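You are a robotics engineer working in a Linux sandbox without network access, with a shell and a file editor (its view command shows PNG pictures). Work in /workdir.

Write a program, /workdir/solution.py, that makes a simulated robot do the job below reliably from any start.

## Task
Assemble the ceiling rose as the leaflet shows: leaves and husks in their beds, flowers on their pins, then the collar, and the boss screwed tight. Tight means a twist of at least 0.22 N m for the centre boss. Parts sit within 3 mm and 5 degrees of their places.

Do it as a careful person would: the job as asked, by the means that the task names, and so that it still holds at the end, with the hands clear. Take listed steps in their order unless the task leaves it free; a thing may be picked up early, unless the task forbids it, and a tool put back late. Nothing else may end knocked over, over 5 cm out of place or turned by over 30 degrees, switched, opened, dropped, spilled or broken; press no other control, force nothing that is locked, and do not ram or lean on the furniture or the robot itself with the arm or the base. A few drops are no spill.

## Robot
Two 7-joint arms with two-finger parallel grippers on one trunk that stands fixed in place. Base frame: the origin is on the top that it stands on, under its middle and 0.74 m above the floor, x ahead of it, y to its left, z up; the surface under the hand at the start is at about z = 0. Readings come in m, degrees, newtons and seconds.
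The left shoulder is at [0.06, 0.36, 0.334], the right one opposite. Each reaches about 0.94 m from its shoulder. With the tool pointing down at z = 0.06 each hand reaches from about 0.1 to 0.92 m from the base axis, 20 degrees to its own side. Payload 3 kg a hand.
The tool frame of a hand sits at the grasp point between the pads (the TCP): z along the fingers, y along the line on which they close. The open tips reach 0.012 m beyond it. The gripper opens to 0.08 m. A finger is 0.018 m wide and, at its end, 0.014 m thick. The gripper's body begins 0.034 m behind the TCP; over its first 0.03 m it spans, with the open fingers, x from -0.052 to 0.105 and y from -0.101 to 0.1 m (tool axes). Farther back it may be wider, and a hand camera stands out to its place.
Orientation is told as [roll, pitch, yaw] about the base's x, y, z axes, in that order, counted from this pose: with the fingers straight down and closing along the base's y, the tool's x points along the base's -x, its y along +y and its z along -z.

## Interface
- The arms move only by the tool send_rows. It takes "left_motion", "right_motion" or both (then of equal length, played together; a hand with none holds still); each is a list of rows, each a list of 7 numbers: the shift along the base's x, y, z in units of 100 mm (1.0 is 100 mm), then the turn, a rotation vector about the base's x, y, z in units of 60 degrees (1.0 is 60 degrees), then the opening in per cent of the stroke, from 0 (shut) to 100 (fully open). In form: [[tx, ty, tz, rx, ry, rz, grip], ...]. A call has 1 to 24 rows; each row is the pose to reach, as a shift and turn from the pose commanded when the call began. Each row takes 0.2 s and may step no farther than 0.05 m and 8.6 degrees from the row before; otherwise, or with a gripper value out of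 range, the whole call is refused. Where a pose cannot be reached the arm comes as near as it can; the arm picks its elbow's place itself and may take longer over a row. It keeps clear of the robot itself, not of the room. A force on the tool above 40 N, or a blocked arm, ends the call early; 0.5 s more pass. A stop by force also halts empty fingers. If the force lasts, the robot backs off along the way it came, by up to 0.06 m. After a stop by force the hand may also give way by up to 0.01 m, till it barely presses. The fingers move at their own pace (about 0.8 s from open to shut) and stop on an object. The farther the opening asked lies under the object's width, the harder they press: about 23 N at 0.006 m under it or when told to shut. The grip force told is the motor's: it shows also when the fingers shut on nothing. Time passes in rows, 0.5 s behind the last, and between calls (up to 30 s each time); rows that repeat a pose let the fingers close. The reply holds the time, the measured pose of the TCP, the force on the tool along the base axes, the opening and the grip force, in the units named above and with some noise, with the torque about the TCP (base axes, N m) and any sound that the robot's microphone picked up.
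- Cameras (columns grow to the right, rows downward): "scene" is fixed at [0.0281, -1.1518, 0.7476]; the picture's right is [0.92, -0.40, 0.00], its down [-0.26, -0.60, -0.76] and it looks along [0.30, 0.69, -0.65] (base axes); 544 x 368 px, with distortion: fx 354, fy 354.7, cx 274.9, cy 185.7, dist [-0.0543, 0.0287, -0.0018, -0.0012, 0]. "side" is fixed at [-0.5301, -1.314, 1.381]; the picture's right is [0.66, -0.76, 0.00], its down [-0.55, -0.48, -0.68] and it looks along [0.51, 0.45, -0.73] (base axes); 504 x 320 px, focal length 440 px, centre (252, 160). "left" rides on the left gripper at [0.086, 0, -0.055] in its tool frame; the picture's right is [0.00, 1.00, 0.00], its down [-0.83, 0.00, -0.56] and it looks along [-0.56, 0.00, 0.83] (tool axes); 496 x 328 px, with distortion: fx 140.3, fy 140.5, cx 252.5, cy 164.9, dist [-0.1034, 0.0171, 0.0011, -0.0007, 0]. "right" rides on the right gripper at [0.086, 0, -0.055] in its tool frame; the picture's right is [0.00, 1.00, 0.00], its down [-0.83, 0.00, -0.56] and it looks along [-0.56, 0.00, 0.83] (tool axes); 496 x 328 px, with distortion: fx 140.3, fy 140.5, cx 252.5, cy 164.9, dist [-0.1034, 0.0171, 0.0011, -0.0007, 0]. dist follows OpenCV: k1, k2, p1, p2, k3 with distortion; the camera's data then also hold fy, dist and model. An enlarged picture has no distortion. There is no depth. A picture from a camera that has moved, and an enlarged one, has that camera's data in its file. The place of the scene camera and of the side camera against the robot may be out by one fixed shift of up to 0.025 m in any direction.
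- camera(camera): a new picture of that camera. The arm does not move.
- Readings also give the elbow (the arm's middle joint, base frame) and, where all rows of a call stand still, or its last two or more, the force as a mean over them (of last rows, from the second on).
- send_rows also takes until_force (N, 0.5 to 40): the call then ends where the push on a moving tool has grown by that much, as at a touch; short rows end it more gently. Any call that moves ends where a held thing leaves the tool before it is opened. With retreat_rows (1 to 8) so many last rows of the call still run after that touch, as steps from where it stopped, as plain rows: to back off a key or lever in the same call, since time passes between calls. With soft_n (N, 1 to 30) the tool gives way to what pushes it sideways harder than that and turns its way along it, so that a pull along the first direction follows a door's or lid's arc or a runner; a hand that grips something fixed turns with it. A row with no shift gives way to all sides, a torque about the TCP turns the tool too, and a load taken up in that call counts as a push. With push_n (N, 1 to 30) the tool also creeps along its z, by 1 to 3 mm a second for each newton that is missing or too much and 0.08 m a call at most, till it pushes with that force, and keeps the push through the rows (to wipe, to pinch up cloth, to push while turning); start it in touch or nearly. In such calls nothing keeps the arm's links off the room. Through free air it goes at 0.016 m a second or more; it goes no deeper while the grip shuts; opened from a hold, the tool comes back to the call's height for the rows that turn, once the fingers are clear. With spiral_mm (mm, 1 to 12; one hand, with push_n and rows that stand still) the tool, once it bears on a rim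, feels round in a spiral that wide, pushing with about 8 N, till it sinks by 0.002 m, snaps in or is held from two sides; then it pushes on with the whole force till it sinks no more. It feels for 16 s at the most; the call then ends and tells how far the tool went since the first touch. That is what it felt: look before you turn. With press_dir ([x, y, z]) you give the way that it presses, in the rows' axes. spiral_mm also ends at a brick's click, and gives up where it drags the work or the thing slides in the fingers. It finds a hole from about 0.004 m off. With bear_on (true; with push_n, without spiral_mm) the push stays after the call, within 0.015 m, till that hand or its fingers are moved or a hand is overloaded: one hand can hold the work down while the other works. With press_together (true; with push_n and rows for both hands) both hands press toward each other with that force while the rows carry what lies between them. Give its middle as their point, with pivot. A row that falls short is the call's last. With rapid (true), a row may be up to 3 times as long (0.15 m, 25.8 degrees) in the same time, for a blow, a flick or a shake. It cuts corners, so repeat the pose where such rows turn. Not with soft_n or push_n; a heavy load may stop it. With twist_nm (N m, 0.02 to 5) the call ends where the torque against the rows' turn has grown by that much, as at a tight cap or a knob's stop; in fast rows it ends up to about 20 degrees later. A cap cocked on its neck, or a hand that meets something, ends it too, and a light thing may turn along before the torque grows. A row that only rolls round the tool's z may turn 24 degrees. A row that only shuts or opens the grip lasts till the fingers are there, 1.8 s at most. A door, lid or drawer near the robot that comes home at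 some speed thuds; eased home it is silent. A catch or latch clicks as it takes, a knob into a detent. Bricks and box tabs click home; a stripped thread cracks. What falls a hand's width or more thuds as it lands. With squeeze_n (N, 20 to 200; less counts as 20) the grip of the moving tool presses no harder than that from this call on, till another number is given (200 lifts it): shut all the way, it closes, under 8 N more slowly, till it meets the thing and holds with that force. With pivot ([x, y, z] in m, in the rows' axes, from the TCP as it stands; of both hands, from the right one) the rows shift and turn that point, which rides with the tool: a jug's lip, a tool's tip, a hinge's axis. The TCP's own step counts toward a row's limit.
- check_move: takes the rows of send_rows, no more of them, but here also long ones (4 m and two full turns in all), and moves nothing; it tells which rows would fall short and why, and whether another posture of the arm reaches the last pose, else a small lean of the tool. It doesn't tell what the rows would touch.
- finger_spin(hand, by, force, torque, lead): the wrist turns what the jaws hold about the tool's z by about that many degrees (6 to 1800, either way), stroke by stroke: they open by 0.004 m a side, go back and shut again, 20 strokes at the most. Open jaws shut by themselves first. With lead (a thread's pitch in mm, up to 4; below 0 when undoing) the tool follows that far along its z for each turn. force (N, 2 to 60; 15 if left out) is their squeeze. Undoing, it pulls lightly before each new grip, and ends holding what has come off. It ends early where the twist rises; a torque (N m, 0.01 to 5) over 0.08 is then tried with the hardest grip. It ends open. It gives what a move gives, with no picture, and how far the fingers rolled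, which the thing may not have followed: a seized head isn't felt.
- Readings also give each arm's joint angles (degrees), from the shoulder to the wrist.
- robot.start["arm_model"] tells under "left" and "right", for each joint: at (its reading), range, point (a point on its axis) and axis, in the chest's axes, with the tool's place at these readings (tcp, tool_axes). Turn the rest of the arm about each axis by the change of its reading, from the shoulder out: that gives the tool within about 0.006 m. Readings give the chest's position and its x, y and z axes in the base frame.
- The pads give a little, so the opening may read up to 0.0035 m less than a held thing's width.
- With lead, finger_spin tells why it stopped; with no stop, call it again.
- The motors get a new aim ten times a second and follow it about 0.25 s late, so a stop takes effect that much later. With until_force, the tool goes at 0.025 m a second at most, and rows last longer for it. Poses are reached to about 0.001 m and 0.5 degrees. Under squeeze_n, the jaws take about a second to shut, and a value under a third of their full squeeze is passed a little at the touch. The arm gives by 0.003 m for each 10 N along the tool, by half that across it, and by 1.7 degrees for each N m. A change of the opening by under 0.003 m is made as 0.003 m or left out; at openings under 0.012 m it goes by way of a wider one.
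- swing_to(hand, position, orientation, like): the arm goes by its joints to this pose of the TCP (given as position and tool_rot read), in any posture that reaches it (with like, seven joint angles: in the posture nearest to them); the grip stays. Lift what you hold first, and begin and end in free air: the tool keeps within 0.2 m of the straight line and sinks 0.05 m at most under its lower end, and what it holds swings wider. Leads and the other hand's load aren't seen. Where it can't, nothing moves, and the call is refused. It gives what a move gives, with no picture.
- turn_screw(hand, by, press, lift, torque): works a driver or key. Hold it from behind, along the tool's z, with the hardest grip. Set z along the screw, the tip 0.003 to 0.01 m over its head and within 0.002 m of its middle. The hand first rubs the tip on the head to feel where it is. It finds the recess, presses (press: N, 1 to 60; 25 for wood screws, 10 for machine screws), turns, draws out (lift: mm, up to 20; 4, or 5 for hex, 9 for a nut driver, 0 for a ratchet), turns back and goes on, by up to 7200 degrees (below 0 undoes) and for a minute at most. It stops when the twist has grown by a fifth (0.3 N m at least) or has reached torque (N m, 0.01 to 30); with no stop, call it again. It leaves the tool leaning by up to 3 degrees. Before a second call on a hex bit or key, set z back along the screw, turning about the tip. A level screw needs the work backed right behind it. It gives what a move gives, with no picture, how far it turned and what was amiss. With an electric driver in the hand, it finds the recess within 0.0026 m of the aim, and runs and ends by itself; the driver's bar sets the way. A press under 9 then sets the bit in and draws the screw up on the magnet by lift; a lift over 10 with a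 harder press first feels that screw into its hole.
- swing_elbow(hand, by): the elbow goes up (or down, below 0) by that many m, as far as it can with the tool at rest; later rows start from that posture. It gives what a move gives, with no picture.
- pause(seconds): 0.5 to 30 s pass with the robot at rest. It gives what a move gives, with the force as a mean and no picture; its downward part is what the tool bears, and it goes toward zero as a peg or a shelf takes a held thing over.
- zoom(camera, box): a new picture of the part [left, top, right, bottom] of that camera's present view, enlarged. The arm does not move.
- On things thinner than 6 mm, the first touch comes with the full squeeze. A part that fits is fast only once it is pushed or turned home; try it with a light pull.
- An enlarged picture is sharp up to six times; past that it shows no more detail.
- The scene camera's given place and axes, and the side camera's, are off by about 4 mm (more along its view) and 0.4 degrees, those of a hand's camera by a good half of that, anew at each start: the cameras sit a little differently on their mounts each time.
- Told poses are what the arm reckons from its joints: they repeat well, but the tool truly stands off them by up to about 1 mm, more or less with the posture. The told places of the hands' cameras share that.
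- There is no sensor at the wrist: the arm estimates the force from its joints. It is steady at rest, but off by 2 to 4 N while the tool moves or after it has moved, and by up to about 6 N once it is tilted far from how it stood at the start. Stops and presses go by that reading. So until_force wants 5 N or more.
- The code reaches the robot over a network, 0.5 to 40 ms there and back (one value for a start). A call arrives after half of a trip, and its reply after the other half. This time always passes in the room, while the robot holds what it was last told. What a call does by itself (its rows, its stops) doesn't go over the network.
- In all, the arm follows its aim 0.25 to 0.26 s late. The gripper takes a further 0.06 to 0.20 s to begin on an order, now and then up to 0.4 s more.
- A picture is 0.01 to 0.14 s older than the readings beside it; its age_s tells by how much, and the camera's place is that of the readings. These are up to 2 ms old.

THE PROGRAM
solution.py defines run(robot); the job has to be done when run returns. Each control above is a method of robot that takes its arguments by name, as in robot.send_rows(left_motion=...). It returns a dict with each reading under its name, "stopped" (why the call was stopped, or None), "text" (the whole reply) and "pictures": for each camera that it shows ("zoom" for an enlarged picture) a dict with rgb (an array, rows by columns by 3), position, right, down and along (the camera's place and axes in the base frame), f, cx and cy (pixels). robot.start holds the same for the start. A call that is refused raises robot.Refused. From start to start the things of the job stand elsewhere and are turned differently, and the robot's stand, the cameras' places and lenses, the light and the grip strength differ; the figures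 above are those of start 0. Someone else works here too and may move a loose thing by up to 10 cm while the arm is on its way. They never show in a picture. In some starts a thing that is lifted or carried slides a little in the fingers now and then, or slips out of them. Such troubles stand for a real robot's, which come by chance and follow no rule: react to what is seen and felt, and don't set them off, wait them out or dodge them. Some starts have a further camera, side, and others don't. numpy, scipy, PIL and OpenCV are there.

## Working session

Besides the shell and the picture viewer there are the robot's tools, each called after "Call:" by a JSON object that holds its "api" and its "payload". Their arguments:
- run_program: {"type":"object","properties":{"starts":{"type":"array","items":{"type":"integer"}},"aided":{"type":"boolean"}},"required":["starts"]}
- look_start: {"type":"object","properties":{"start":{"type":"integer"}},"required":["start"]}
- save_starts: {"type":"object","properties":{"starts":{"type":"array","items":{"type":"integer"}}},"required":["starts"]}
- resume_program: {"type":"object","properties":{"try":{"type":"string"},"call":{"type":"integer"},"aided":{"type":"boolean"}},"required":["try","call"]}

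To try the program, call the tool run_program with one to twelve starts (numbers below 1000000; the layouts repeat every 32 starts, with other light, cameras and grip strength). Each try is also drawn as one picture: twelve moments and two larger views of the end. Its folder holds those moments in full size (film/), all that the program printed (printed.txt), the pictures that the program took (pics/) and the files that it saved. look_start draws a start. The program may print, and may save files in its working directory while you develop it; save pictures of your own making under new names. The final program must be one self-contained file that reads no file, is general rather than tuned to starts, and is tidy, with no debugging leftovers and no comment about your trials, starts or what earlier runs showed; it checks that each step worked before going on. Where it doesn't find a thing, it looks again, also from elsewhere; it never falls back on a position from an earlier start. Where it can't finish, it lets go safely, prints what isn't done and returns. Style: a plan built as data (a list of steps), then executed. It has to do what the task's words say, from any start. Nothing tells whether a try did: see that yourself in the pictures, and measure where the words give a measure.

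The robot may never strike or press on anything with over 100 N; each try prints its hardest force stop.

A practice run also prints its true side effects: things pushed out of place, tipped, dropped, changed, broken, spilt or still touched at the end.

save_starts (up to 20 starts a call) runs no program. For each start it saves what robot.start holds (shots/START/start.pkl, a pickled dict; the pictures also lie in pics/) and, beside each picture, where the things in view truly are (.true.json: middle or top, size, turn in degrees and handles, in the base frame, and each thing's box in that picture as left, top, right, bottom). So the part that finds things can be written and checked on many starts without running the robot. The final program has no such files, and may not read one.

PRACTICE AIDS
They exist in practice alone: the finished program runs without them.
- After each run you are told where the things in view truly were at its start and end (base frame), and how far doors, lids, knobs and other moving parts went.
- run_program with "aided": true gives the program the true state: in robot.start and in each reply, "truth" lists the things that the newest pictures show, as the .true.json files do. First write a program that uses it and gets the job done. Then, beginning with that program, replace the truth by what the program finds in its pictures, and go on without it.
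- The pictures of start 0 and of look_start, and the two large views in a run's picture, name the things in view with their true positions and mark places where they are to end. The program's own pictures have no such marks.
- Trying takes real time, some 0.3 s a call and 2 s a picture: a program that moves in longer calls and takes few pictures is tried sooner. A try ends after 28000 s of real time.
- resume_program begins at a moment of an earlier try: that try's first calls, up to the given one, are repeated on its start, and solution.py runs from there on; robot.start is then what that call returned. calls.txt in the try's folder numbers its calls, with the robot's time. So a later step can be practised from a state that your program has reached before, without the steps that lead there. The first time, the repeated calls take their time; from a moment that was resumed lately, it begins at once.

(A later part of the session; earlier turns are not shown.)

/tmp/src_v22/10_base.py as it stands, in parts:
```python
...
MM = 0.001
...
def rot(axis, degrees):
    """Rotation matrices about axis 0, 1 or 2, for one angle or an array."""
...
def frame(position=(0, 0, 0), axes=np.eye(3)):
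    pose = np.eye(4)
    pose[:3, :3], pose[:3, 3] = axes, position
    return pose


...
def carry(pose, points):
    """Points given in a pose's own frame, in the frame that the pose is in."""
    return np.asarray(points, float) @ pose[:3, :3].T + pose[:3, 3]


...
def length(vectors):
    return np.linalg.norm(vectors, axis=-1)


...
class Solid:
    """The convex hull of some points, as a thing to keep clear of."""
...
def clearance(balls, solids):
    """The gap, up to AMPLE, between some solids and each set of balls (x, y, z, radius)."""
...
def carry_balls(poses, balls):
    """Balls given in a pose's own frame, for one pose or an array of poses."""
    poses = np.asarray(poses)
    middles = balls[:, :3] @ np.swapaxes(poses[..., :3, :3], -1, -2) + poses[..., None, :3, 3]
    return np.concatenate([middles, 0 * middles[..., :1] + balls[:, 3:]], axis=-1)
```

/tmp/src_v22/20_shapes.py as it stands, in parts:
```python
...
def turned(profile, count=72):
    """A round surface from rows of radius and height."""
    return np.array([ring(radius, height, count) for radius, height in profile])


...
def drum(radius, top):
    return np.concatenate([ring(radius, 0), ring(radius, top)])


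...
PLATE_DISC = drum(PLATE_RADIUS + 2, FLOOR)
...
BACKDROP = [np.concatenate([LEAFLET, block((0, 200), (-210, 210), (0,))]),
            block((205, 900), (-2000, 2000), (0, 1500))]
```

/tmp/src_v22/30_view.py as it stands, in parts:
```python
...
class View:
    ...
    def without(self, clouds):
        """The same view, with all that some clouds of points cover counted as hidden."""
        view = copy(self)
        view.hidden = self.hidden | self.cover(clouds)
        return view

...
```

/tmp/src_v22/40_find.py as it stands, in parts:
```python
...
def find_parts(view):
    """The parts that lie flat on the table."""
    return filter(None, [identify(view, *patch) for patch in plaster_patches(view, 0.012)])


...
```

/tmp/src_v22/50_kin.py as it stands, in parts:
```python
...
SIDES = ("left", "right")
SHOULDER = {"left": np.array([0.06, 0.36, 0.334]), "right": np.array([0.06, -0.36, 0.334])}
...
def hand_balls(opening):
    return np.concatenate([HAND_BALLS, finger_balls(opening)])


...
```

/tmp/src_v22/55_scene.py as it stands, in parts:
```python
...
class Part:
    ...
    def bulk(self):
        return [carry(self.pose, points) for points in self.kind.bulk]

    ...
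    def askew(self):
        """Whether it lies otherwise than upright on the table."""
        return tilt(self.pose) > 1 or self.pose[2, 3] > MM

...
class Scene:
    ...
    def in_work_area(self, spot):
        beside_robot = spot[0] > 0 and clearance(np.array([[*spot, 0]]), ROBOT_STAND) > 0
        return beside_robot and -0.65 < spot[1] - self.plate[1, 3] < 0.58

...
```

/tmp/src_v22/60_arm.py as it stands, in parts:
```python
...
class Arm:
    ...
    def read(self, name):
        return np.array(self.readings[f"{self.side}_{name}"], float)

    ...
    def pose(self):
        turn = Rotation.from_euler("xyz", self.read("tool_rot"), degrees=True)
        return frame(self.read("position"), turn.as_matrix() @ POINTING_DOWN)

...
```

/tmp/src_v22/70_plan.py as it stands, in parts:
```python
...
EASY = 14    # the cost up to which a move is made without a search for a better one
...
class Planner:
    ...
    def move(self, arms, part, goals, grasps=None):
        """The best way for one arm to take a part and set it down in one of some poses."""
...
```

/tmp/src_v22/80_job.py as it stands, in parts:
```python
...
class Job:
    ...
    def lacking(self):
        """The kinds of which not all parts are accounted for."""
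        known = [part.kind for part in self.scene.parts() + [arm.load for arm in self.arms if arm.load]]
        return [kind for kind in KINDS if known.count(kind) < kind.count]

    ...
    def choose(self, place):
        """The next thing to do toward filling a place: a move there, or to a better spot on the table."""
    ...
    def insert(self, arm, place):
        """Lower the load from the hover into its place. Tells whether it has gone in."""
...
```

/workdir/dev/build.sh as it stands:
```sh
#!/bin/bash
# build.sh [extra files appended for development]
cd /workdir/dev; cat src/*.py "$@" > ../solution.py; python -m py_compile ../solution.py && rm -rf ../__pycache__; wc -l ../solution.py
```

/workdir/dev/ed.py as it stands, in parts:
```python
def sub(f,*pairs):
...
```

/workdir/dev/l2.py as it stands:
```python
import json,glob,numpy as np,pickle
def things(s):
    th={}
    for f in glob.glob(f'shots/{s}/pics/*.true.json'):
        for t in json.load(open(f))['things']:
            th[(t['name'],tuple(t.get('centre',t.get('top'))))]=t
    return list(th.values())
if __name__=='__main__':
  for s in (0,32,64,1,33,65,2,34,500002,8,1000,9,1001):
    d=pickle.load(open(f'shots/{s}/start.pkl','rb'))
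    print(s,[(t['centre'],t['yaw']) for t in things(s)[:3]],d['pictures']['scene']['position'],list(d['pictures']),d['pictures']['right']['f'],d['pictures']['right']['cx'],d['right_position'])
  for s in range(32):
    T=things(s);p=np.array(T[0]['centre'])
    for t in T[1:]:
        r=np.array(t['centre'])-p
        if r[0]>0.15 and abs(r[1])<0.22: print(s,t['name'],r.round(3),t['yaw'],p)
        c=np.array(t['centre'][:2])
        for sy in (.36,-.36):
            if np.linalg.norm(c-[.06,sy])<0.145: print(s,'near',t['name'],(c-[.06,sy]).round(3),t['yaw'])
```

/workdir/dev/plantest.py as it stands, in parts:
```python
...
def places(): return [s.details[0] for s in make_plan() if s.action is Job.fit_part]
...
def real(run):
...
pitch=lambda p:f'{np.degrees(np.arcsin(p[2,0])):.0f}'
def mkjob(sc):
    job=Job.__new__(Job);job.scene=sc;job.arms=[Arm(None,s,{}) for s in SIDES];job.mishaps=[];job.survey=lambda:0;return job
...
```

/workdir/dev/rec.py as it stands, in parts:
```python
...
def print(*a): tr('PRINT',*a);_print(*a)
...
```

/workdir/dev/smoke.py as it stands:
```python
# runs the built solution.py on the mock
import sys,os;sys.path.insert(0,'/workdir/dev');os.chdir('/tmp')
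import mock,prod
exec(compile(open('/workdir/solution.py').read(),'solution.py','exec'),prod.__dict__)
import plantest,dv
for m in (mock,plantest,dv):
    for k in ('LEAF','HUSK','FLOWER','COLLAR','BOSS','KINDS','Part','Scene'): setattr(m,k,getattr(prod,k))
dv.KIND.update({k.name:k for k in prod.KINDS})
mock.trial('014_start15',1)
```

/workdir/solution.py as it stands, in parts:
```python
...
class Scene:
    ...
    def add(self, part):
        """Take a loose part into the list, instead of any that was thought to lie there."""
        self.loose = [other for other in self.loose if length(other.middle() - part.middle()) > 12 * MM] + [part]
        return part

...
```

```bash
cd /workdir/dev; export OMP_NUM_THREADS=1; cat ed.py; python - <<'EOF'
from ed import sub
sub('55_scene',"""# What the robot keeps its hands away from: the arms' feet and the pole between them.
ROBOT_STAND = [Solid(points) for points in (
    *[drum(90, 150) + SHOULDER[side] * (1, 1, 0) for side in SIDES],
""","""# What the robot keeps its hands away from: the arms' feet and the pole between them.
# It lets its fingers come nearer by the leeway.
FINGER_LEEWAY = 0.011
ROBOT_STAND = [Solid(points) for points in (
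    *[turned([(101, 0), (88, 150)], 24).reshape(-1, 3) + (0.065, y, 0) for y in (0.3535, -0.3535)],
""",
"clearance(np.array([[*spot, 0]]), ROBOT_STAND) > 0","clearance(np.array([[*spot, 0]]), ROBOT_STAND) > -FINGER_LEEWAY")
sub('70_plan',"clearance(fingers, ROBOT_STAND) + 4 * MM)","clearance(fingers, ROBOT_STAND) + FINGER_LEEWAY)",
"""            hands = [carry_balls(part.pose @ grasp.onset, hand_balls(grasp.span + 6 * MM)) for grasp in batch]
            gaps = np.minimum(clearance(np.array(hands), self.solids), clearance(np.array(hands), ROBOT_STAND) + 4 * MM)
""","""            hands = np.array([carry_balls(part.pose @ grasp.onset, hand_balls(grasp.span + 6 * MM))
                              for grasp in batch])
            gaps = np.minimum(clearance(hands, self.solids), clearance(hands, ROBOT_STAND) + FINGER_LEEWAY)
""",
"""        return [[frame(spots[index], rot(2, turn)) for turn in range(0, 360, 30)]
                for index in np.argsort(costs) if gaps[index] > 0][:12:3]
""","""        ranked = [spots[index] for index in np.argsort(costs) if gaps[index] > 0]
        return [[frame(spot, rot(2, turn)) for turn in range(0, 360, 30)]
                for rank, spot in enumerate(ranked) if rank in (0, 3, 8, 15, 24)]
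""",
"""            if found:
                return min(found, key=lambda move: move.cost)
        return None

    def way_aside""","""            if any(move.cost < EASY + 6 for move in found):
                break
        return min(found, key=lambda move: move.cost, default=None)

    def way_aside""")
EOF
cat prod.py plantest.py mock.py
```

```text
def sub(f,*pairs):
    p='/workdir/dev/'+(f if f.endswith('.py') else 'src/'+f+'.py');s=open(p).read()
    for a,b in zip(pairs[::2],pairs[1::2]):
        if isinstance(a,tuple):
            i=s.index(a[0]);j=s.index(a[1],i+1) if a[1] else len(s);s=s[:i]+b+s[j:]
        else:
            assert s.count(a)==1,(s.count(a),a);s=s.replace(a,b)
    open(p,'w').write(s)
import glob,sys
for _f in sorted(glob.glob('/workdir/dev/src/*.py')): exec(compile(open(_f).read(),_f,'exec'))
np.set_printoptions(suppress=True,precision=2,linewidth=170)
import os,time
from dv import *
def places(): return [s.details[0] for s in make_plan() if s.action is Job.fit_part]
KN={'long plaster leaf':LEAF,'small plaster husk':HUSK,'plaster flower':FLOWER}
def real(run):
    if run.isdigit():
        os.chdir('/workdir');from l2 import things
        T=things(int(run));sc=Scene();P=lambda t:frame((*t['centre'][:2],0),rot(2,t['yaw']))
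        sc.plate=P([t for t in T if 'backplate' in t['name']][0]);sc.loose=[Part(KN[t['name']],P(t)) for t in T if t['name'] in KN]
        sc.leaflet=frame((.522,sc.plate[1,3]+.04,0));return sc
    f=f'/workdir/runs/{run}/scene.pkl'
    if not os.path.exists(f):
        L=[e for e in load(run) if ('look_over' in e['tag'] or 'overviews' in e['tag'])][:8];job=Job.__new__(Job);job.scene=sc=scene_of(L[0])
        for e in L: job.note_parts(rv(e))
        pickle.dump(dict(plate=sc.plate,leaflet=sc.leaflet,loose=[(p.kind.name,p.pose) for p in sc.loose],filled=[]),open(f,'wb'))
    return scene_of(pickle.load(open(f,'rb')))
pitch=lambda p:f'{np.degrees(np.arcsin(p[2,0])):.0f}'
def mkjob(sc):
    job=Job.__new__(Job);job.scene=sc;job.arms=[Arm(None,s,{}) for s in SIDES];job.mishaps=[];job.survey=lambda:0;return job
def simulate(sc):
    out=[];job=mkjob(sc)
    for pl in places():
        for _ in range(6):
            t=time.time()
            try: m=job.choose(pl)
            except Setback:
                ps=[p for p in sc.loose if p.kind is pl.kind];out+=['NO '+pl.kind.name+str([(p.pose[:2,3]/MM).astype(int) for p in ps])]*bool(ps);ps and sc.forget(ps[0]);break
            p=m.part;at=f'{p.kind.name[0]}{(p.pose[:2,3]/MM).astype(int)}{m.arm.side[0]}';t=f'({time.time()-t:.0f}s)'
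            if m.goal[2,3]<MM: p.pose=m.goal;out+=[f"R{at}{pitch(m.grasp.pose)}{step_between(m.grasp.pose,m.grasp.onset).round() if m.grasp.onset is not m.grasp.pose else ''}:{m.cost:.0f}"+t]
            else:
                sc.forget(p);out+=[f"{at}{pitch(m.grasp.pose)}:{m.cost:.0f}"+t]*int(m.cost>12);break
        sc.filled.append(pl)
    return ' '.join(out)
if __name__=='__main__':
  for s in sys.argv[1:]:
    t=time.time();sc=real(s);print(s,[sum(p.kind is k for p in sc.loose) for k in KINDS],((sc.leaflet-sc.plate)[:2,3]/MM).round(),simulate(sc),f'{time.time()-t:.0f}s',flush=True)
# mock.py SEED RUN... : the job's logic on a kinematic stand-in for the robot, with an oracle for the pictures
import prod,time,traceback
from plantest import *
class Refused(Exception): pass
class Mock:
    Refused=Refused
    def __init__(s,sc,rng,drop=0):
        s.sc=sc;s.rng=rng;s.drop=drop;s.q={'left':np.array([31.2,25.1,4.8,90.6,-2.3,64.5,36.6]),'right':np.array([-18.4,-20.3,0.5,138.7,0.2,61.5,-18.])}
        s.gap={k:.08 for k in SIDES};s.held={k:None for k in SIDES};s.t=0;s.n=0;s.notes=[]
        s.start=s.reply();s.start['pictures']={k:dict(f=140.3,cx=252,cy=165,rgb=np.zeros((328,496,3),np.uint8)) for k in SIDES}
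    def pose(s,k): return link_poses(k,s.q[k])[6]
    def reply(s,stopped=None):
        r=dict(stopped=stopped,text='',time_s=s.t);s.n+=1
        for k in SIDES:
            P=s.pose(k);r.update({k+'_position':P[:3,3],k+'_tool_rot':Rotation.from_matrix(P[:3,:3]@POINTING_DOWN).as_euler('xyz',degrees=True),k+'_finger_gap':s.gap[k],k+'_joint angles':s.q[k],k+'_force':np.zeros(3),k+'_gripper_force':0})
        return r
    def rest(s,p):
        on=apart(p.pose,s.sc.plate)
        return 0 if on>.156 else .0215 if on>.01 else .0415 if p.kind is COLLAR else .0765
    def settle(s,p,floor=None):
        up=p.kind.settled(p.pose[2,:3]);m=p.middle()
        if up[2]>.99 and floor is None:
            q=p.upright().pose;p.pose=raised(q,min(s.rest(p),max(p.pose[2,3],0)+.002) if p.kind is BOSS else s.rest(p));return
        R=Rotation.align_vectors([(0,0,1)],[p.pose[:3,:3]@up])[0].as_matrix()@p.pose[:3,:3]
        p.pose=frame(m-R[:,2]*p.kind.waist*MM,R);p.pose=raised(p.pose,(floor or 0)-carry(p.pose,p.kind.surface)[...,2].min());p.pose=p.grounded().pose
        s.notes.append(f'~{p.kind.name} {tilt(p.pose):.0f} {(p.middle()/MM).round()}')
    def moved(s,k,what):
        P=s.pose(k)
        if s.held[k]:
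            p,off=s.held[k];p.pose=P@off;d=apart(p.pose,s.sc.plate)
            if p.pose[2,3]>.06 and s.rng.random()<s.drop and (d>.21 or .06<d<.14) and all(apart(p.pose,o.pose)>(.07 if p.kind is LEAF or d>.2 else .04) for o in s.sc.loose if o is not p) and p.pose[0,3]<.48 and p.kind is not COLLAR:
                s.held[k]=None;s.gap[k]=0;p.pose=frame(p.pose[:3,3],Rotation.random(random_state=s.rng).as_matrix());s.settle(p,0. if d>.2 else .0263);return 'the held thing left the tool'
    def hit(s,k,Q,what):
        so=s.sc.solids(without=s.held[k] and s.held[k][0])+ROBOT_STAND;L=link_poses(k,np.array(Q))
        g=clearance(np.concatenate([arm_balls(L,range(2,7)),carry_balls(L[6],np.r_[HAND_BALLS,finger_balls(s.gap[k])])],axis=1),so).min()
        if g<-.0015: s.notes.append(f'HIT {what} {k} {g/MM:.0f} at {(L[6][-1,:3,3]/MM).round()}')
    def check_move(s,**k): return dict(text='ok')
    def send_rows(s,left_motion=None,right_motion=None,**o):
        k='left' if left_motion else 'right';R=np.array(left_motion or right_motion);P=s.pose(k);Q=[]
        d=np.diff(np.r_[np.zeros((1,7)),R],axis=0)
        assert len(R)<=24 and length(d[:,:3]).max()<=.5 and length(d[:,3:6]).max()*60<=8.6 and 0<=R[-1,6]<=100,R
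        for r in R:
            T=frame(P[:3,3]+r[:3]/10,Rotation.from_rotvec(r[3:6]*60,degrees=True).as_matrix()@P[:3,:3]);s.q[k]=follow(k,[s.q[k]],T)[0][0];Q.append(s.q[k]);s.t+=.2
            if joint_room(s.q[k])<-3: s.notes.append('LIMIT')
            st=s.moved(k,'rows')
            if st: return s.reply(st)
        s.hit(k,Q,'rows');g=R[-1,6]*.0008;P=s.pose(k);s.t+=.5
        if s.held[k] and g>s.gap[k]: s.settle(s.held[k][0]);s.held[k]=None
        if g==0 and not s.held[k] and s.gap[k]>0:
            for p in sorted(s.sc.loose,key=lambda p:length(p.middle()-P[:3,3])):
                if length(p.middle()-P[:3,3])<.038:
                    ws=np.array([sg*p.pose[:3,:3]@w for _,w,_ in p.kind.spans for sg in (1,-1)]);w=ws[(ws@P[:3,1]).argmax()]
                    pv=frame(carry(p.pose,(p.kind.spans[0][0]*MM,0,p.kind.waist*MM)));p.pose=pv@frame(axes=Rotation.align_vectors([P[:3,1]],[w])[0].as_matrix())@inverse(pv)@p.pose
                    y=carry(inverse(P)@p.pose,p.kind.bulk[-1 if p.kind is COLLAR else 0])[:,1]
                    p.pose=frame(-P[:3,1]*(y.max()+y.min())/2)@p.pose;s.gap[k]=np.ptp(y)-.001;s.held[k]=(p,inverse(P)@p.pose);break
        if not s.held[k]: s.gap[k]=g
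        return s.reply()
    def swing_to(s,hand,like,**o):
        Q=np.linspace(s.q[hand],like,20);s.t+=3;s.hit(hand,Q,'swing')
        for q in Q:
            s.q[hand]=q;st=s.moved(hand,'swing')
            if st: return s.reply(st)
        return s.reply()
    def finger_spin(s,hand,**o):
        b=[p for p in s.sc.loose if p.kind is BOSS][0];s.q[hand]=follow(hand,[s.q[hand]],raised(s.pose(hand),.0675-b.pose[2,3]))[0][0];b.pose[2,3]=.0675;s.gap[hand]=.055;return s.reply('the twist at the wrist rose to the torque asked for')|{'fingers rolled':2160}
    def zoom(s,camera,box):
        C=s.pose(camera)@CAMERA;z=62/(box[2]-box[0])
        return dict(text='',pictures=dict(zoom=dict(position=C[:3,3],right=C[:3,0],down=C[:3,1],along=C[:3,2],f=140.3*z,cx=(252-box[0])*z,cy=(165-box[1])*z,rgb=np.zeros((41,62,3),np.uint8))))
def trial(run_,seed):
    rng=np.random.default_rng(seed);sc=real(run_);R=Mock(sc,rng,.01*(seed>0));noisy=lambda P:nudged(P,np.r_[rng.normal(0,.3,2),0,0,0,rng.normal(0,.1)])
    sees=lambda v,p:sample(v.hidden,v.project(p.middle()),1)<.5
    prod.spot_plate=lambda v:sc.plate[:3,3].copy();prod.track_plate=prod.find_plate=lambda *a,**k:noisy(sc.plate);prod.find_leaflet=lambda *a:sc.leaflet
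    prod.true_mount=lambda v,p:(np.zeros(6),p) if len(v)>=3 else 1/0
    prod.find_parts=lambda v,*a,**k:[Part(p.kind,noisy(p.pose)) for p in sc.loose if sees(v,p) and not p.askew()]
    prod.find_again=lambda v,q,*a,**k:next((Part(p.kind,noisy(p.pose)) for p in sc.loose if p.kind is q.kind and apart(p.pose,q.pose)<.008 and tilt(p.pose)<5),None)
    prod.plaster_patches=lambda v,h:[(p.middle()[None,:2],p.kind.pink) for p in sc.loose if sees(v,p)]
    prod.find_stray=lambda V,k,spot,kn:next(((Part(k,noisy(p.pose)).grounded(),.8) for p in sc.loose if p.kind is k and length((p.middle()-spot)[:2])<.04 and all(length(p.middle()-o.middle())>.01 for o in kn)),(Part(k,np.eye(4)),0))
    prod.find_in_hand=lambda v,tool,ld,gap:nearest(alike([h for h in R.held.values() if h][0][1],ld.kind),ld.pose)
    prod.boss_height=lambda v,p:[p for p in sc.loose if p.kind is BOSS][0].pose[2,3]/MM
    prod.print=lambda *a:R.notes.append(' '.join(map(str,a))[:90]);t=time.time()
    try: prod.run(R)
    except Exception: R.notes.append(traceback.format_exc()[-700:])
    print(run_,f'{R.t:.0f}s sim {R.n} calls {time.time()-t:.0f}s cpu',"\n  ".join([""]+R.notes),flush=True)
if __name__=='__main__':
    for r in sys.argv[2:]: trial(r,int(sys.argv[1]))
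```

```bash
cd /workdir/dev; export OMP_NUM_THREADS=1; R=$(python - <<'EOF'
import glob,re,os
best={}
for f in sorted(glob.glob('/workdir/runs/*/log.pkl')):
    r=f.split('/')[-2];n=int(r.split('start')[1])
    if os.path.getsize(f)>3e7: best[n%32]=r
print(' '.join(best.get(i,str(i)) for i in range(32)))
EOF
); echo $R; echo $R > layouts.txt; (python plantest.py $(echo $R | cut -d' ' -f1-16) > /tmp/p1.txt 2>&1 &  python plantest.py $(echo $R | cut -d' ' -f17-32) > /tmp/p2.txt 2>&1; wait); cat /tmp/p1.txt /tmp/p2.txt | cut -c1-260
```

```text
025_start32 022_start33 021_start2 025_start35 025_start100 025_start101 025_start102 025_start103 017_start40 025_start105 025_start10 025_start107 025_start12 018_start13 021_start14 15 017_start48 018_start17 021_start18 018_start19 018_start20 021_start21 018_start22 022_start23 025_start24 022_start25 025_start58 017_start59 022_start28 017_start61 022_start30 31
025_start32 [6, 6, 6, 1, 1] [189.  -0.] l[496   0]r30:13(2s) Rh[ 677 -727]r-30[ 0.  0.  0. 15.  0. 26.]:10(2s) f[  74 -509]r42:14(1s) 26s
022_start33 [6, 6, 6, 1, 1] [197.  45.] l[337 -71]r30:12(1s) l[209 -10]r30:12(0s) h[ 469 -913]r42:15(8s) 26s
021_start2 [6, 6, 6, 1, 1] [194.   3.] l[486 486]l20:13(0s) Rl[164 465]l52:8(0s) h[172  -7]l42:13(1s) h[552 -50]r30:12(1s) h[636 -73]l42:12(0s) f[109 -20]l60:14(2s) 24s
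025_start35 [6, 6, 6, 1, 1] [187.  75.] l[245 362]l30:13(0s) Rh[ 193 -239]l-10:6(1s) f[ 172 -313]r60:15(4s) f[  85 -236]l-30:18(4s) 23s
025_start100 [6, 6, 6, 1, 1] [181.  23.] Rl[  76 -167]l-20:8(1s) Rl[611 -12]l-10[  0.   0.   0.  -3.   0. -15.]:7(1s) h[ 195 -644]r30:13(1s) 23s
025_start101 [6, 6, 6, 1, 1] [183.  -3.] Rl[263 425]l30:7(1s) l[ 97 532]l52:16(1s) 19s
025_start102 [6, 6, 6, 1, 1] [241. -13.] Rl[186 250]r-20:5(1s) f[ 176 -344]r60:16(3s) 20s
025_start103 [6, 6, 6, 1, 1] [191.   2.] Rh[ 521 -751]r0:13(4s) h[400 -95]l30:13(2s) h[ 308 -866]r52:13(2s) Rh[ 671 -615]r52[ 0. 18.  0.  0.  0.  0.]:14(1s) f[ 266 -636]r42:12(4s) 27s
017_start40 [6, 6, 6, 1, 1] [170.  -0.] Rl[181 454]l52[ -3.  -4.  -3.  35.  -0. -28.]:14(2s) h[ 534 -112]l42:13(0s) Rh[139  17]r-20:7(1s) 15s
025_start105 [6, 6, 6, 1, 1] [183. -11.] h[138  27]l30:12(1s) 15s
025_start10 [6, 6, 6, 1, 1] [206.  -6.] l[ 491 -137]r30:13(1s) l[292  -4]r30:13(1s) h[ 295 -672]r42:12(1s) h[ 259 -788]r30:17(14s) f[ 243 -743]r42:13(9s) 43s
025_start107 [6, 6, 6, 1, 1] [191.  21.] l[264  16]r30:13(1s) l[364  41]r30:13(1s) h[ 579 -714]r42:13(0s) 27s
025_start12 [6, 6, 6, 1, 1] [186.  -5.] Rh[534 -97]l0:6(1s) Rh[56 60]r52:14(3s) 34s
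018_start13 [6, 6, 6, 1, 1] [172.  -1.]  17s
021_start14 [6, 6, 6, 1, 1] [183. -11.] l[439  44]r30:13(1s) h[ 444 -794]r30:16(14s) 33s
15 [5, 5, 5, 0, 0] [227.  40.]  9s
017_start48 [6, 6, 6, 1, 1] [205.  10.] Rh[ 654 -477]r42[  3.   4.   3.  30.   0. -33.]:14(2s) 25s
018_start17 [6, 6, 6, 1, 1] [172.  -0.] h[ 121 -202]r42:13(0s) h[ 585 -186]l42:12(0s) 12s
021_start18 [6, 6, 6, 1, 1] [228.  88.] l[230 156]l0:14(1s) Rl[126  73]l20[  0.   0.   0.  10.   0. -28.]:10(5s) h[ 339 -681]r30:18(12s) Rh[ 488 -289]l0:7(0s) Rf[ 550 -481]r0:10(18s) 60s
018_start19 [6, 6, 6, 1, 1] [178.  19.] Rh[ 537 -302]r0:6(1s) Rh[ 638 -356]r0:6(0s) 14s
018_start20 [6, 6, 6, 1, 1] [183.   1.]  13s
021_start21 [6, 6, 6, 1, 1] [207.  16.] h[ 608 -173]r42:13(0s) Rf[ 161 -414]r60:19(2s) 18s
018_start22 [6, 6, 6, 1, 1] [176. -29.] Rl[153 210]l42:11(1s) Rh[ 203 -397]l-10:13(1s) 17s
022_start23 [6, 6, 6, 1, 1] [172.  -2.] Rf[ 135 -459]r52:16(4s) 16s
025_start24 [6, 6, 6, 1, 1] [185. -20.] Rh[  63 -176]l-10:15(3s) Rf[ 171 -359]r60:21(15s) 38s
022_start25 [6, 6, 6, 1, 1] [195.  63.] Rl[241 380]l52:12(1s) h[ 588 -140]r42:12(1s) h[ 130 -169]r42:12(1s) Rh[ 98 -37]r42[  0. -18.   0.   0.   0.   0.]:15(8s) 25s
025_start58 [6, 6, 6, 1, 1] [172.   0.] Rl[227 356]r-20[ -4.  -4.   1. -15.   0. -42.]:10(3s) h[ 254 -480]r42:13(1s) Rh[ 142 -473]r52:14(2s) 20s
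017_start59 [6, 6, 6, 1, 1] [171.  -1.] Rl[556 256]r20[ 0.  0.  0. -5.  0. 14.]:8(2s) h[ 224 -361]r42:13(1s) 16s
022_start28 [6, 6, 6, 1, 1] [186.  -8.] Rh[ 247 -332]l0:6(1s) f[  98 -242]r60:15(4s) 29s
017_start61 [6, 6, 6, 1, 1] [237.   4.] Rh[ 492 -285]l20:14(15s) h[440 -19]l30:14(15s) h[ 369 -611]r52:12(1s) f[ 433 -720]r42:18(16s) f[ 101 -463]r60:15(3s) 70s
022_start30 [6, 6, 6, 1, 1] [172. -13.] Rl[210 303]r-30:8(0s) h[ 210 -321]r42:12(1s) Rh[ 582 -171]l42:8(0s) 16s
31 [5, 5, 5, 0, 0] [188.  40.] Rl[171 501]l52:14(0s) h[640 -72]l42:13(0s) 9s
```

```bash
cd /workdir; python - <<'EOF'
import sys;sys.path.insert(0,'dev')
from l2 import things
import numpy as np
for s in (0,32,64,1,33,65,2,34,500002,8,1000,9,1001):
    T=things(s);print(s,[np.round(t['centre'][:2],4).tolist() for t in T[:3]])
EOF
```

```text
0 [[0.334, -0.403], [0.287, -0.2], [0.365, -0.605]]
32 [[0.334, -0.403], [0.287, -0.2], [0.365, -0.605]]
64 [[0.334, -0.403], [0.287, -0.2], [0.365, -0.605]]
1 [[0.333, -0.406], [0.209, -0.009], [0.086, -0.526]]
33 [[0.334, -0.406], [0.209, -0.009], [0.086, -0.526]]
65 [[0.334, -0.406], [0.209, -0.009], [0.086, -0.526]]
2 [[0.331, 0.201], [0.166, 0.465], [0.496, -0.123]]
34 [[0.331, 0.201], [0.166, 0.465], [0.496, -0.123]]
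500002 [[0.331, 0.201], [0.166, 0.465], [0.496, -0.123]]
8 [[0.355, 0.185], [0.183, 0.455], [0.536, -0.113]]
1000 [[0.355, 0.185], [0.183, 0.455], [0.536, -0.113]]
9 [[0.343, 0.096], [0.252, 0.302], [0.516, -0.234]]
1001 [[0.343, 0.096], [0.252, 0.302], [0.516, -0.234]]
```

```bash
cd /workdir/dev; export OMP_NUM_THREADS=1; cat > t38.py <<'EOF'
from plantest import *
# nearest parts to the stand over all layouts
if sys.argv[1]=='near':
    out={}
    for r in open('layouts.txt').read().split():
        for p in real(r).loose:
            out.setdefault(p.kind.name,[]).append((round(min(length(p.pose[:2,3]-(.06,y)) for y in (.36,-.36))/MM),round(length(p.pose[:2,3])/MM)))
    for k,v in out.items(): print(k,sorted(a for a,b in v)[:6],sorted(b for a,b in v)[:6])
else:
    rng=np.random.default_rng(int(sys.argv[1]))
    for kind,r in eval(sys.argv[2]):
      for i in range(int(sys.argv[3])):
        sc=real('025_start58');sc.loose=[];sg=rng.choice([1,-1]);b=rng.uniform(-70,70);yaw=rng.uniform(0,360)
        sc.loose=[Part(kind,frame(np.array([.06,.36*sg,0])+rot(2,b)@(r*MM,0,0),rot(2,yaw)))];job=mkjob(sc);t=time.time()
        try: m=job.choose([p for p in places() if p.kind is kind][0]);s=f'{m.arm.side} {pitch(m.grasp.pose)} {m.cost:.0f}'
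        except Setback: s='NO'
        print(kind.name,r,sg,round(b*sg),round((yaw-b)%360),s,f'{time.time()-t:.0f}s',flush=True)
EOF
python t38.py near
```

```text
collar [221, 230, 293, 323, 323, 349] [440, 454, 456, 473, 483, 545]
flower [111, 112, 115, 118, 122, 124] [111, 117, 122, 138, 139, 155]
husk [140, 146, 148, 156, 165, 168] [83, 106, 141, 142, 146, 173]
boss [147, 194, 209, 211, 212, 216] [176, 266, 271, 290, 358, 392]
leaf [148, 154, 154, 155, 155, 157] [146, 162, 175, 184, 188, 192]
```

```bash
cd /workdir/dev; export OMP_NUM_THREADS=1; (timeout 540 python t38.py 1 "[(FLOWER,108),(HUSK,112)]" 10 > /tmp/p1.txt 2>&1 & timeout 540 python t38.py 2 "[(LEAF,145),(BOSS,112),(BOSS,140),(COLLAR,140)]" 6 > /tmp/p2.txt 2>&1; wait); paste /tmp/p1.txt /tmp/p2.txt | column -t -s$'\t'
```

```text
bash: column: command not found
```

```bash
paste /tmp/p1.txt /tmp/p2.txt
```

```text
flower 108 1 63 349 NO 3s	leaf 145 -1 28 321 right 42 10 0s
flower 108 -1 -63 49 right 60 24 12s	leaf 145 1 -57 273 left 42 18 2s
flower 108 -1 -46 101 right 60 25 14s	leaf 145 -1 44 64 right 52 18 0s
flower 108 1 7 3 left 60 22 13s	leaf 145 -1 32 268 right 52 15 1s
flower 108 -1 -5 113 right 60 23 12s	leaf 145 1 -49 205 right -30 12 1s
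flower 108 -1 -40 69 right 60 24 12s	leaf 145 -1 -24 129 left -30 12 2s
flower 108 1 -51 196 left 60 25 13s	boss 112 1 65 180 NO 1s
flower 108 1 -42 136 left 60 25 13s	boss 112 -1 15 83 right 52 22 3s
flower 108 1 -31 205 left 60 25 13s	boss 112 1 2 319 NO 1s
flower 108 -1 -67 279 right 60 25 11s	boss 112 1 39 76 NO 1s
husk 112 1 6 94 left 60 21 4s	boss 112 -1 4 254 NO 2s
husk 112 -1 48 37 right 52 18 0s	boss 112 -1 55 93 right 52 18 1s
husk 112 1 -54 278 left 60 23 4s	boss 140 -1 -54 191 left -30 8 1s
husk 112 -1 -39 182 NO 1s	boss 140 1 49 183 NO 1s
husk 112 -1 64 255 right 52 21 1s	boss 140 1 2 211 right -30 7 1s
husk 112 -1 6 28 left -30 16 1s	boss 140 1 51 107 NO 1s
husk 112 1 49 164 NO 1s	boss 140 1 16 283 right 52 12 1s
husk 112 -1 34 336 right 52 18 0s	boss 140 -1 0 250 left -30 6 0s
husk 112 -1 -2 270 right 60 23 4s	collar 140 -1 -3 75 left -30 7 0s
husk 112 -1 49 344 right 52 16 0s	collar 140 1 -56 70 right -30 7 1s
	collar 140 -1 6 329 left -30 7 1s
	collar 140 -1 -47 92 left -30 8 1s
	collar 140 -1 -13 263 left -30 6 0s
	collar 140 -1 13 84 left -30 7 1s
```

```bash
cd /workdir/dev; export OMP_NUM_THREADS=1; python - <<'EOF'
from ed import sub
sub('20_shapes',"for x, cost in ((10, 0), (13, 1)) for turn","for x, cost in ((10, 0), (13, 1), (0, 4)) for turn",
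"grips=[(0, turn, 0, 37, 9, 0) for turn in range(0, 360, 30)],","""grips=[(0, turn, back, 37, tips, cost) for turn in range(0, 360, 30)
                   for back, tips, cost in ((0, 9, 0), (3, 11, 4))],""")
EOF
sed -i "s/sc=real('025_start58')/sc=real('025_start24')/" t38.py
(timeout 540 python t38.py 1 "[(HUSK,114)]" 16 > /tmp/p1.txt 2>&1 & timeout 540 python t38.py 2 "[(BOSS,113),(LEAF,146)]" 8 > /tmp/p2.txt 2>&1; wait); paste /tmp/p1.txt /tmp/p2.txt
```

```text
husk 114 1 63 349 left 52 11 0s	boss 113 -1 28 321 right 60 15 2s
husk 114 -1 -63 49 right 52 19 3s	boss 113 1 -57 273 left 60 19 3s
husk 114 -1 -46 101 right 60 23 4s	boss 113 -1 44 64 right 60 14 1s
husk 114 1 7 3 left 52 15 1s	boss 113 -1 32 268 right 60 15 1s
husk 114 -1 -5 113 right 60 23 7s	boss 113 1 -49 205 left 60 19 3s
husk 114 -1 -40 69 right 52 22 8s	boss 113 -1 -24 129 right 60 18 2s
husk 114 1 -51 196 left 52 27 4s	boss 113 1 65 180 left 60 14 1s
husk 114 1 -42 136 left 60 26 4s	boss 113 -1 15 83 right 60 16 1s
husk 114 1 -31 205 left 60 38 3s	leaf 146 1 2 319 right -20 7 0s
husk 114 -1 -67 279 right 60 22 4s	leaf 146 1 39 76 left 42 15 1s
husk 114 1 6 94 left 60 21 4s	leaf 146 -1 4 254 left -30 13 1s
husk 114 -1 48 37 right 52 14 1s	leaf 146 -1 55 93 right 52 14 2s
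husk 114 1 -54 278 left 60 23 5s	leaf 146 -1 -54 191 left -30 12 0s
husk 114 -1 -39 182 right 52 27 5s	leaf 146 1 49 183 left 52 10 0s
husk 114 -1 64 255 right 60 17 1s	leaf 146 1 2 211 left 52 12 0s
husk 114 -1 6 28 left -30 15 1s	leaf 146 1 51 107 left 52 15 1s
```

```bash
cd /workdir/dev; ./build.sh; awk 'length>119{print FILENAME": "FNR": "length}' src/*.py; python -m pyflakes ../solution.py 2>&1 | head; python - <<'EOF'
import ast,re,collections
s=open('/workdir/solution.py').read();t=ast.parse(s)
names=collections.Counter(re.findall(r'[A-Za-z_]\w*',re.sub(r'""".*?"""|#[^\n]*','',s,flags=re.S)))
defs=set()
for n in ast.walk(t):
    if isinstance(n,(ast.FunctionDef,ast.ClassDef)): defs.add(n.name)
    if isinstance(n,ast.Name) and isinstance(n.ctx,ast.Store): defs.add(n.id)
    if isinstance(n,ast.Attribute) and isinstance(n.ctx,ast.Store): defs.add(n.attr)
    if isinstance(n,ast.alias): defs.add(n.asname or n.name)
    if isinstance(n,ast.FunctionDef):
        used={m.id for m in ast.walk(n) if isinstance(m,ast.Name) and isinstance(m.ctx,ast.Load)}
        st={m.id for m in ast.walk(n) if isinstance(m,ast.Name) and isinstance(m.ctx,ast.Store)}|{a.arg for a in n.args.args}
        if st-used-{'_','self'}: print(n.name,st-used)
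print([d for d in defs if names[d]<2])
EOF
```

```text
1978 ../solution.py
src/80_job.py: 93: 122
src/80_job.py: 198: 120
python3.13: No module named pyflakes
['run']
```

```bash
cd /workdir/dev; export OMP_NUM_THREADS=1; python - <<'EOF'
from ed import sub
sub('80_job',"""        askew = [points for part in scene.loose if part.askew() for points in part.bulk()]
        for part in find_parts(view.without([carry(scene.plate, PLATE_DISC), carry(scene.leaflet, BACKDROP[0])] + askew)):
""","""        others = [carry(scene.plate, PLATE_DISC), carry(scene.leaflet, BACKDROP[0])]
        others += [points for part in scene.loose if part.askew() for points in part.bulk()]
        for part in find_parts(view.without(others)):
""",
"""                if self.lacking() and scene.in_work_area(spot) and all(length(spot - other) > 0.025 for other in tried):
""","""                new = all(length(spot - other) > 0.025 for other in tried)
                if new and self.lacking() and scene.in_work_area(spot):
""")
sub('90_run',"except (Setback, job.robot.Refused) as setback:","except (Setback, job.robot.Refused, np.linalg.LinAlgError, cv2.error) as setback:")
EOF
./build.sh rec.py && python smoke.py 2>&1 | tail -4; cp -r src /tmp/src_v23
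```

```text
2038 ../solution.py
  ~flower 90 [400. -12.  16.]
  ~flower 0 [ 110. -159.    8.]
  fit flower 5: a flower has slipped out of the fingers
  The rose is assembled.
```

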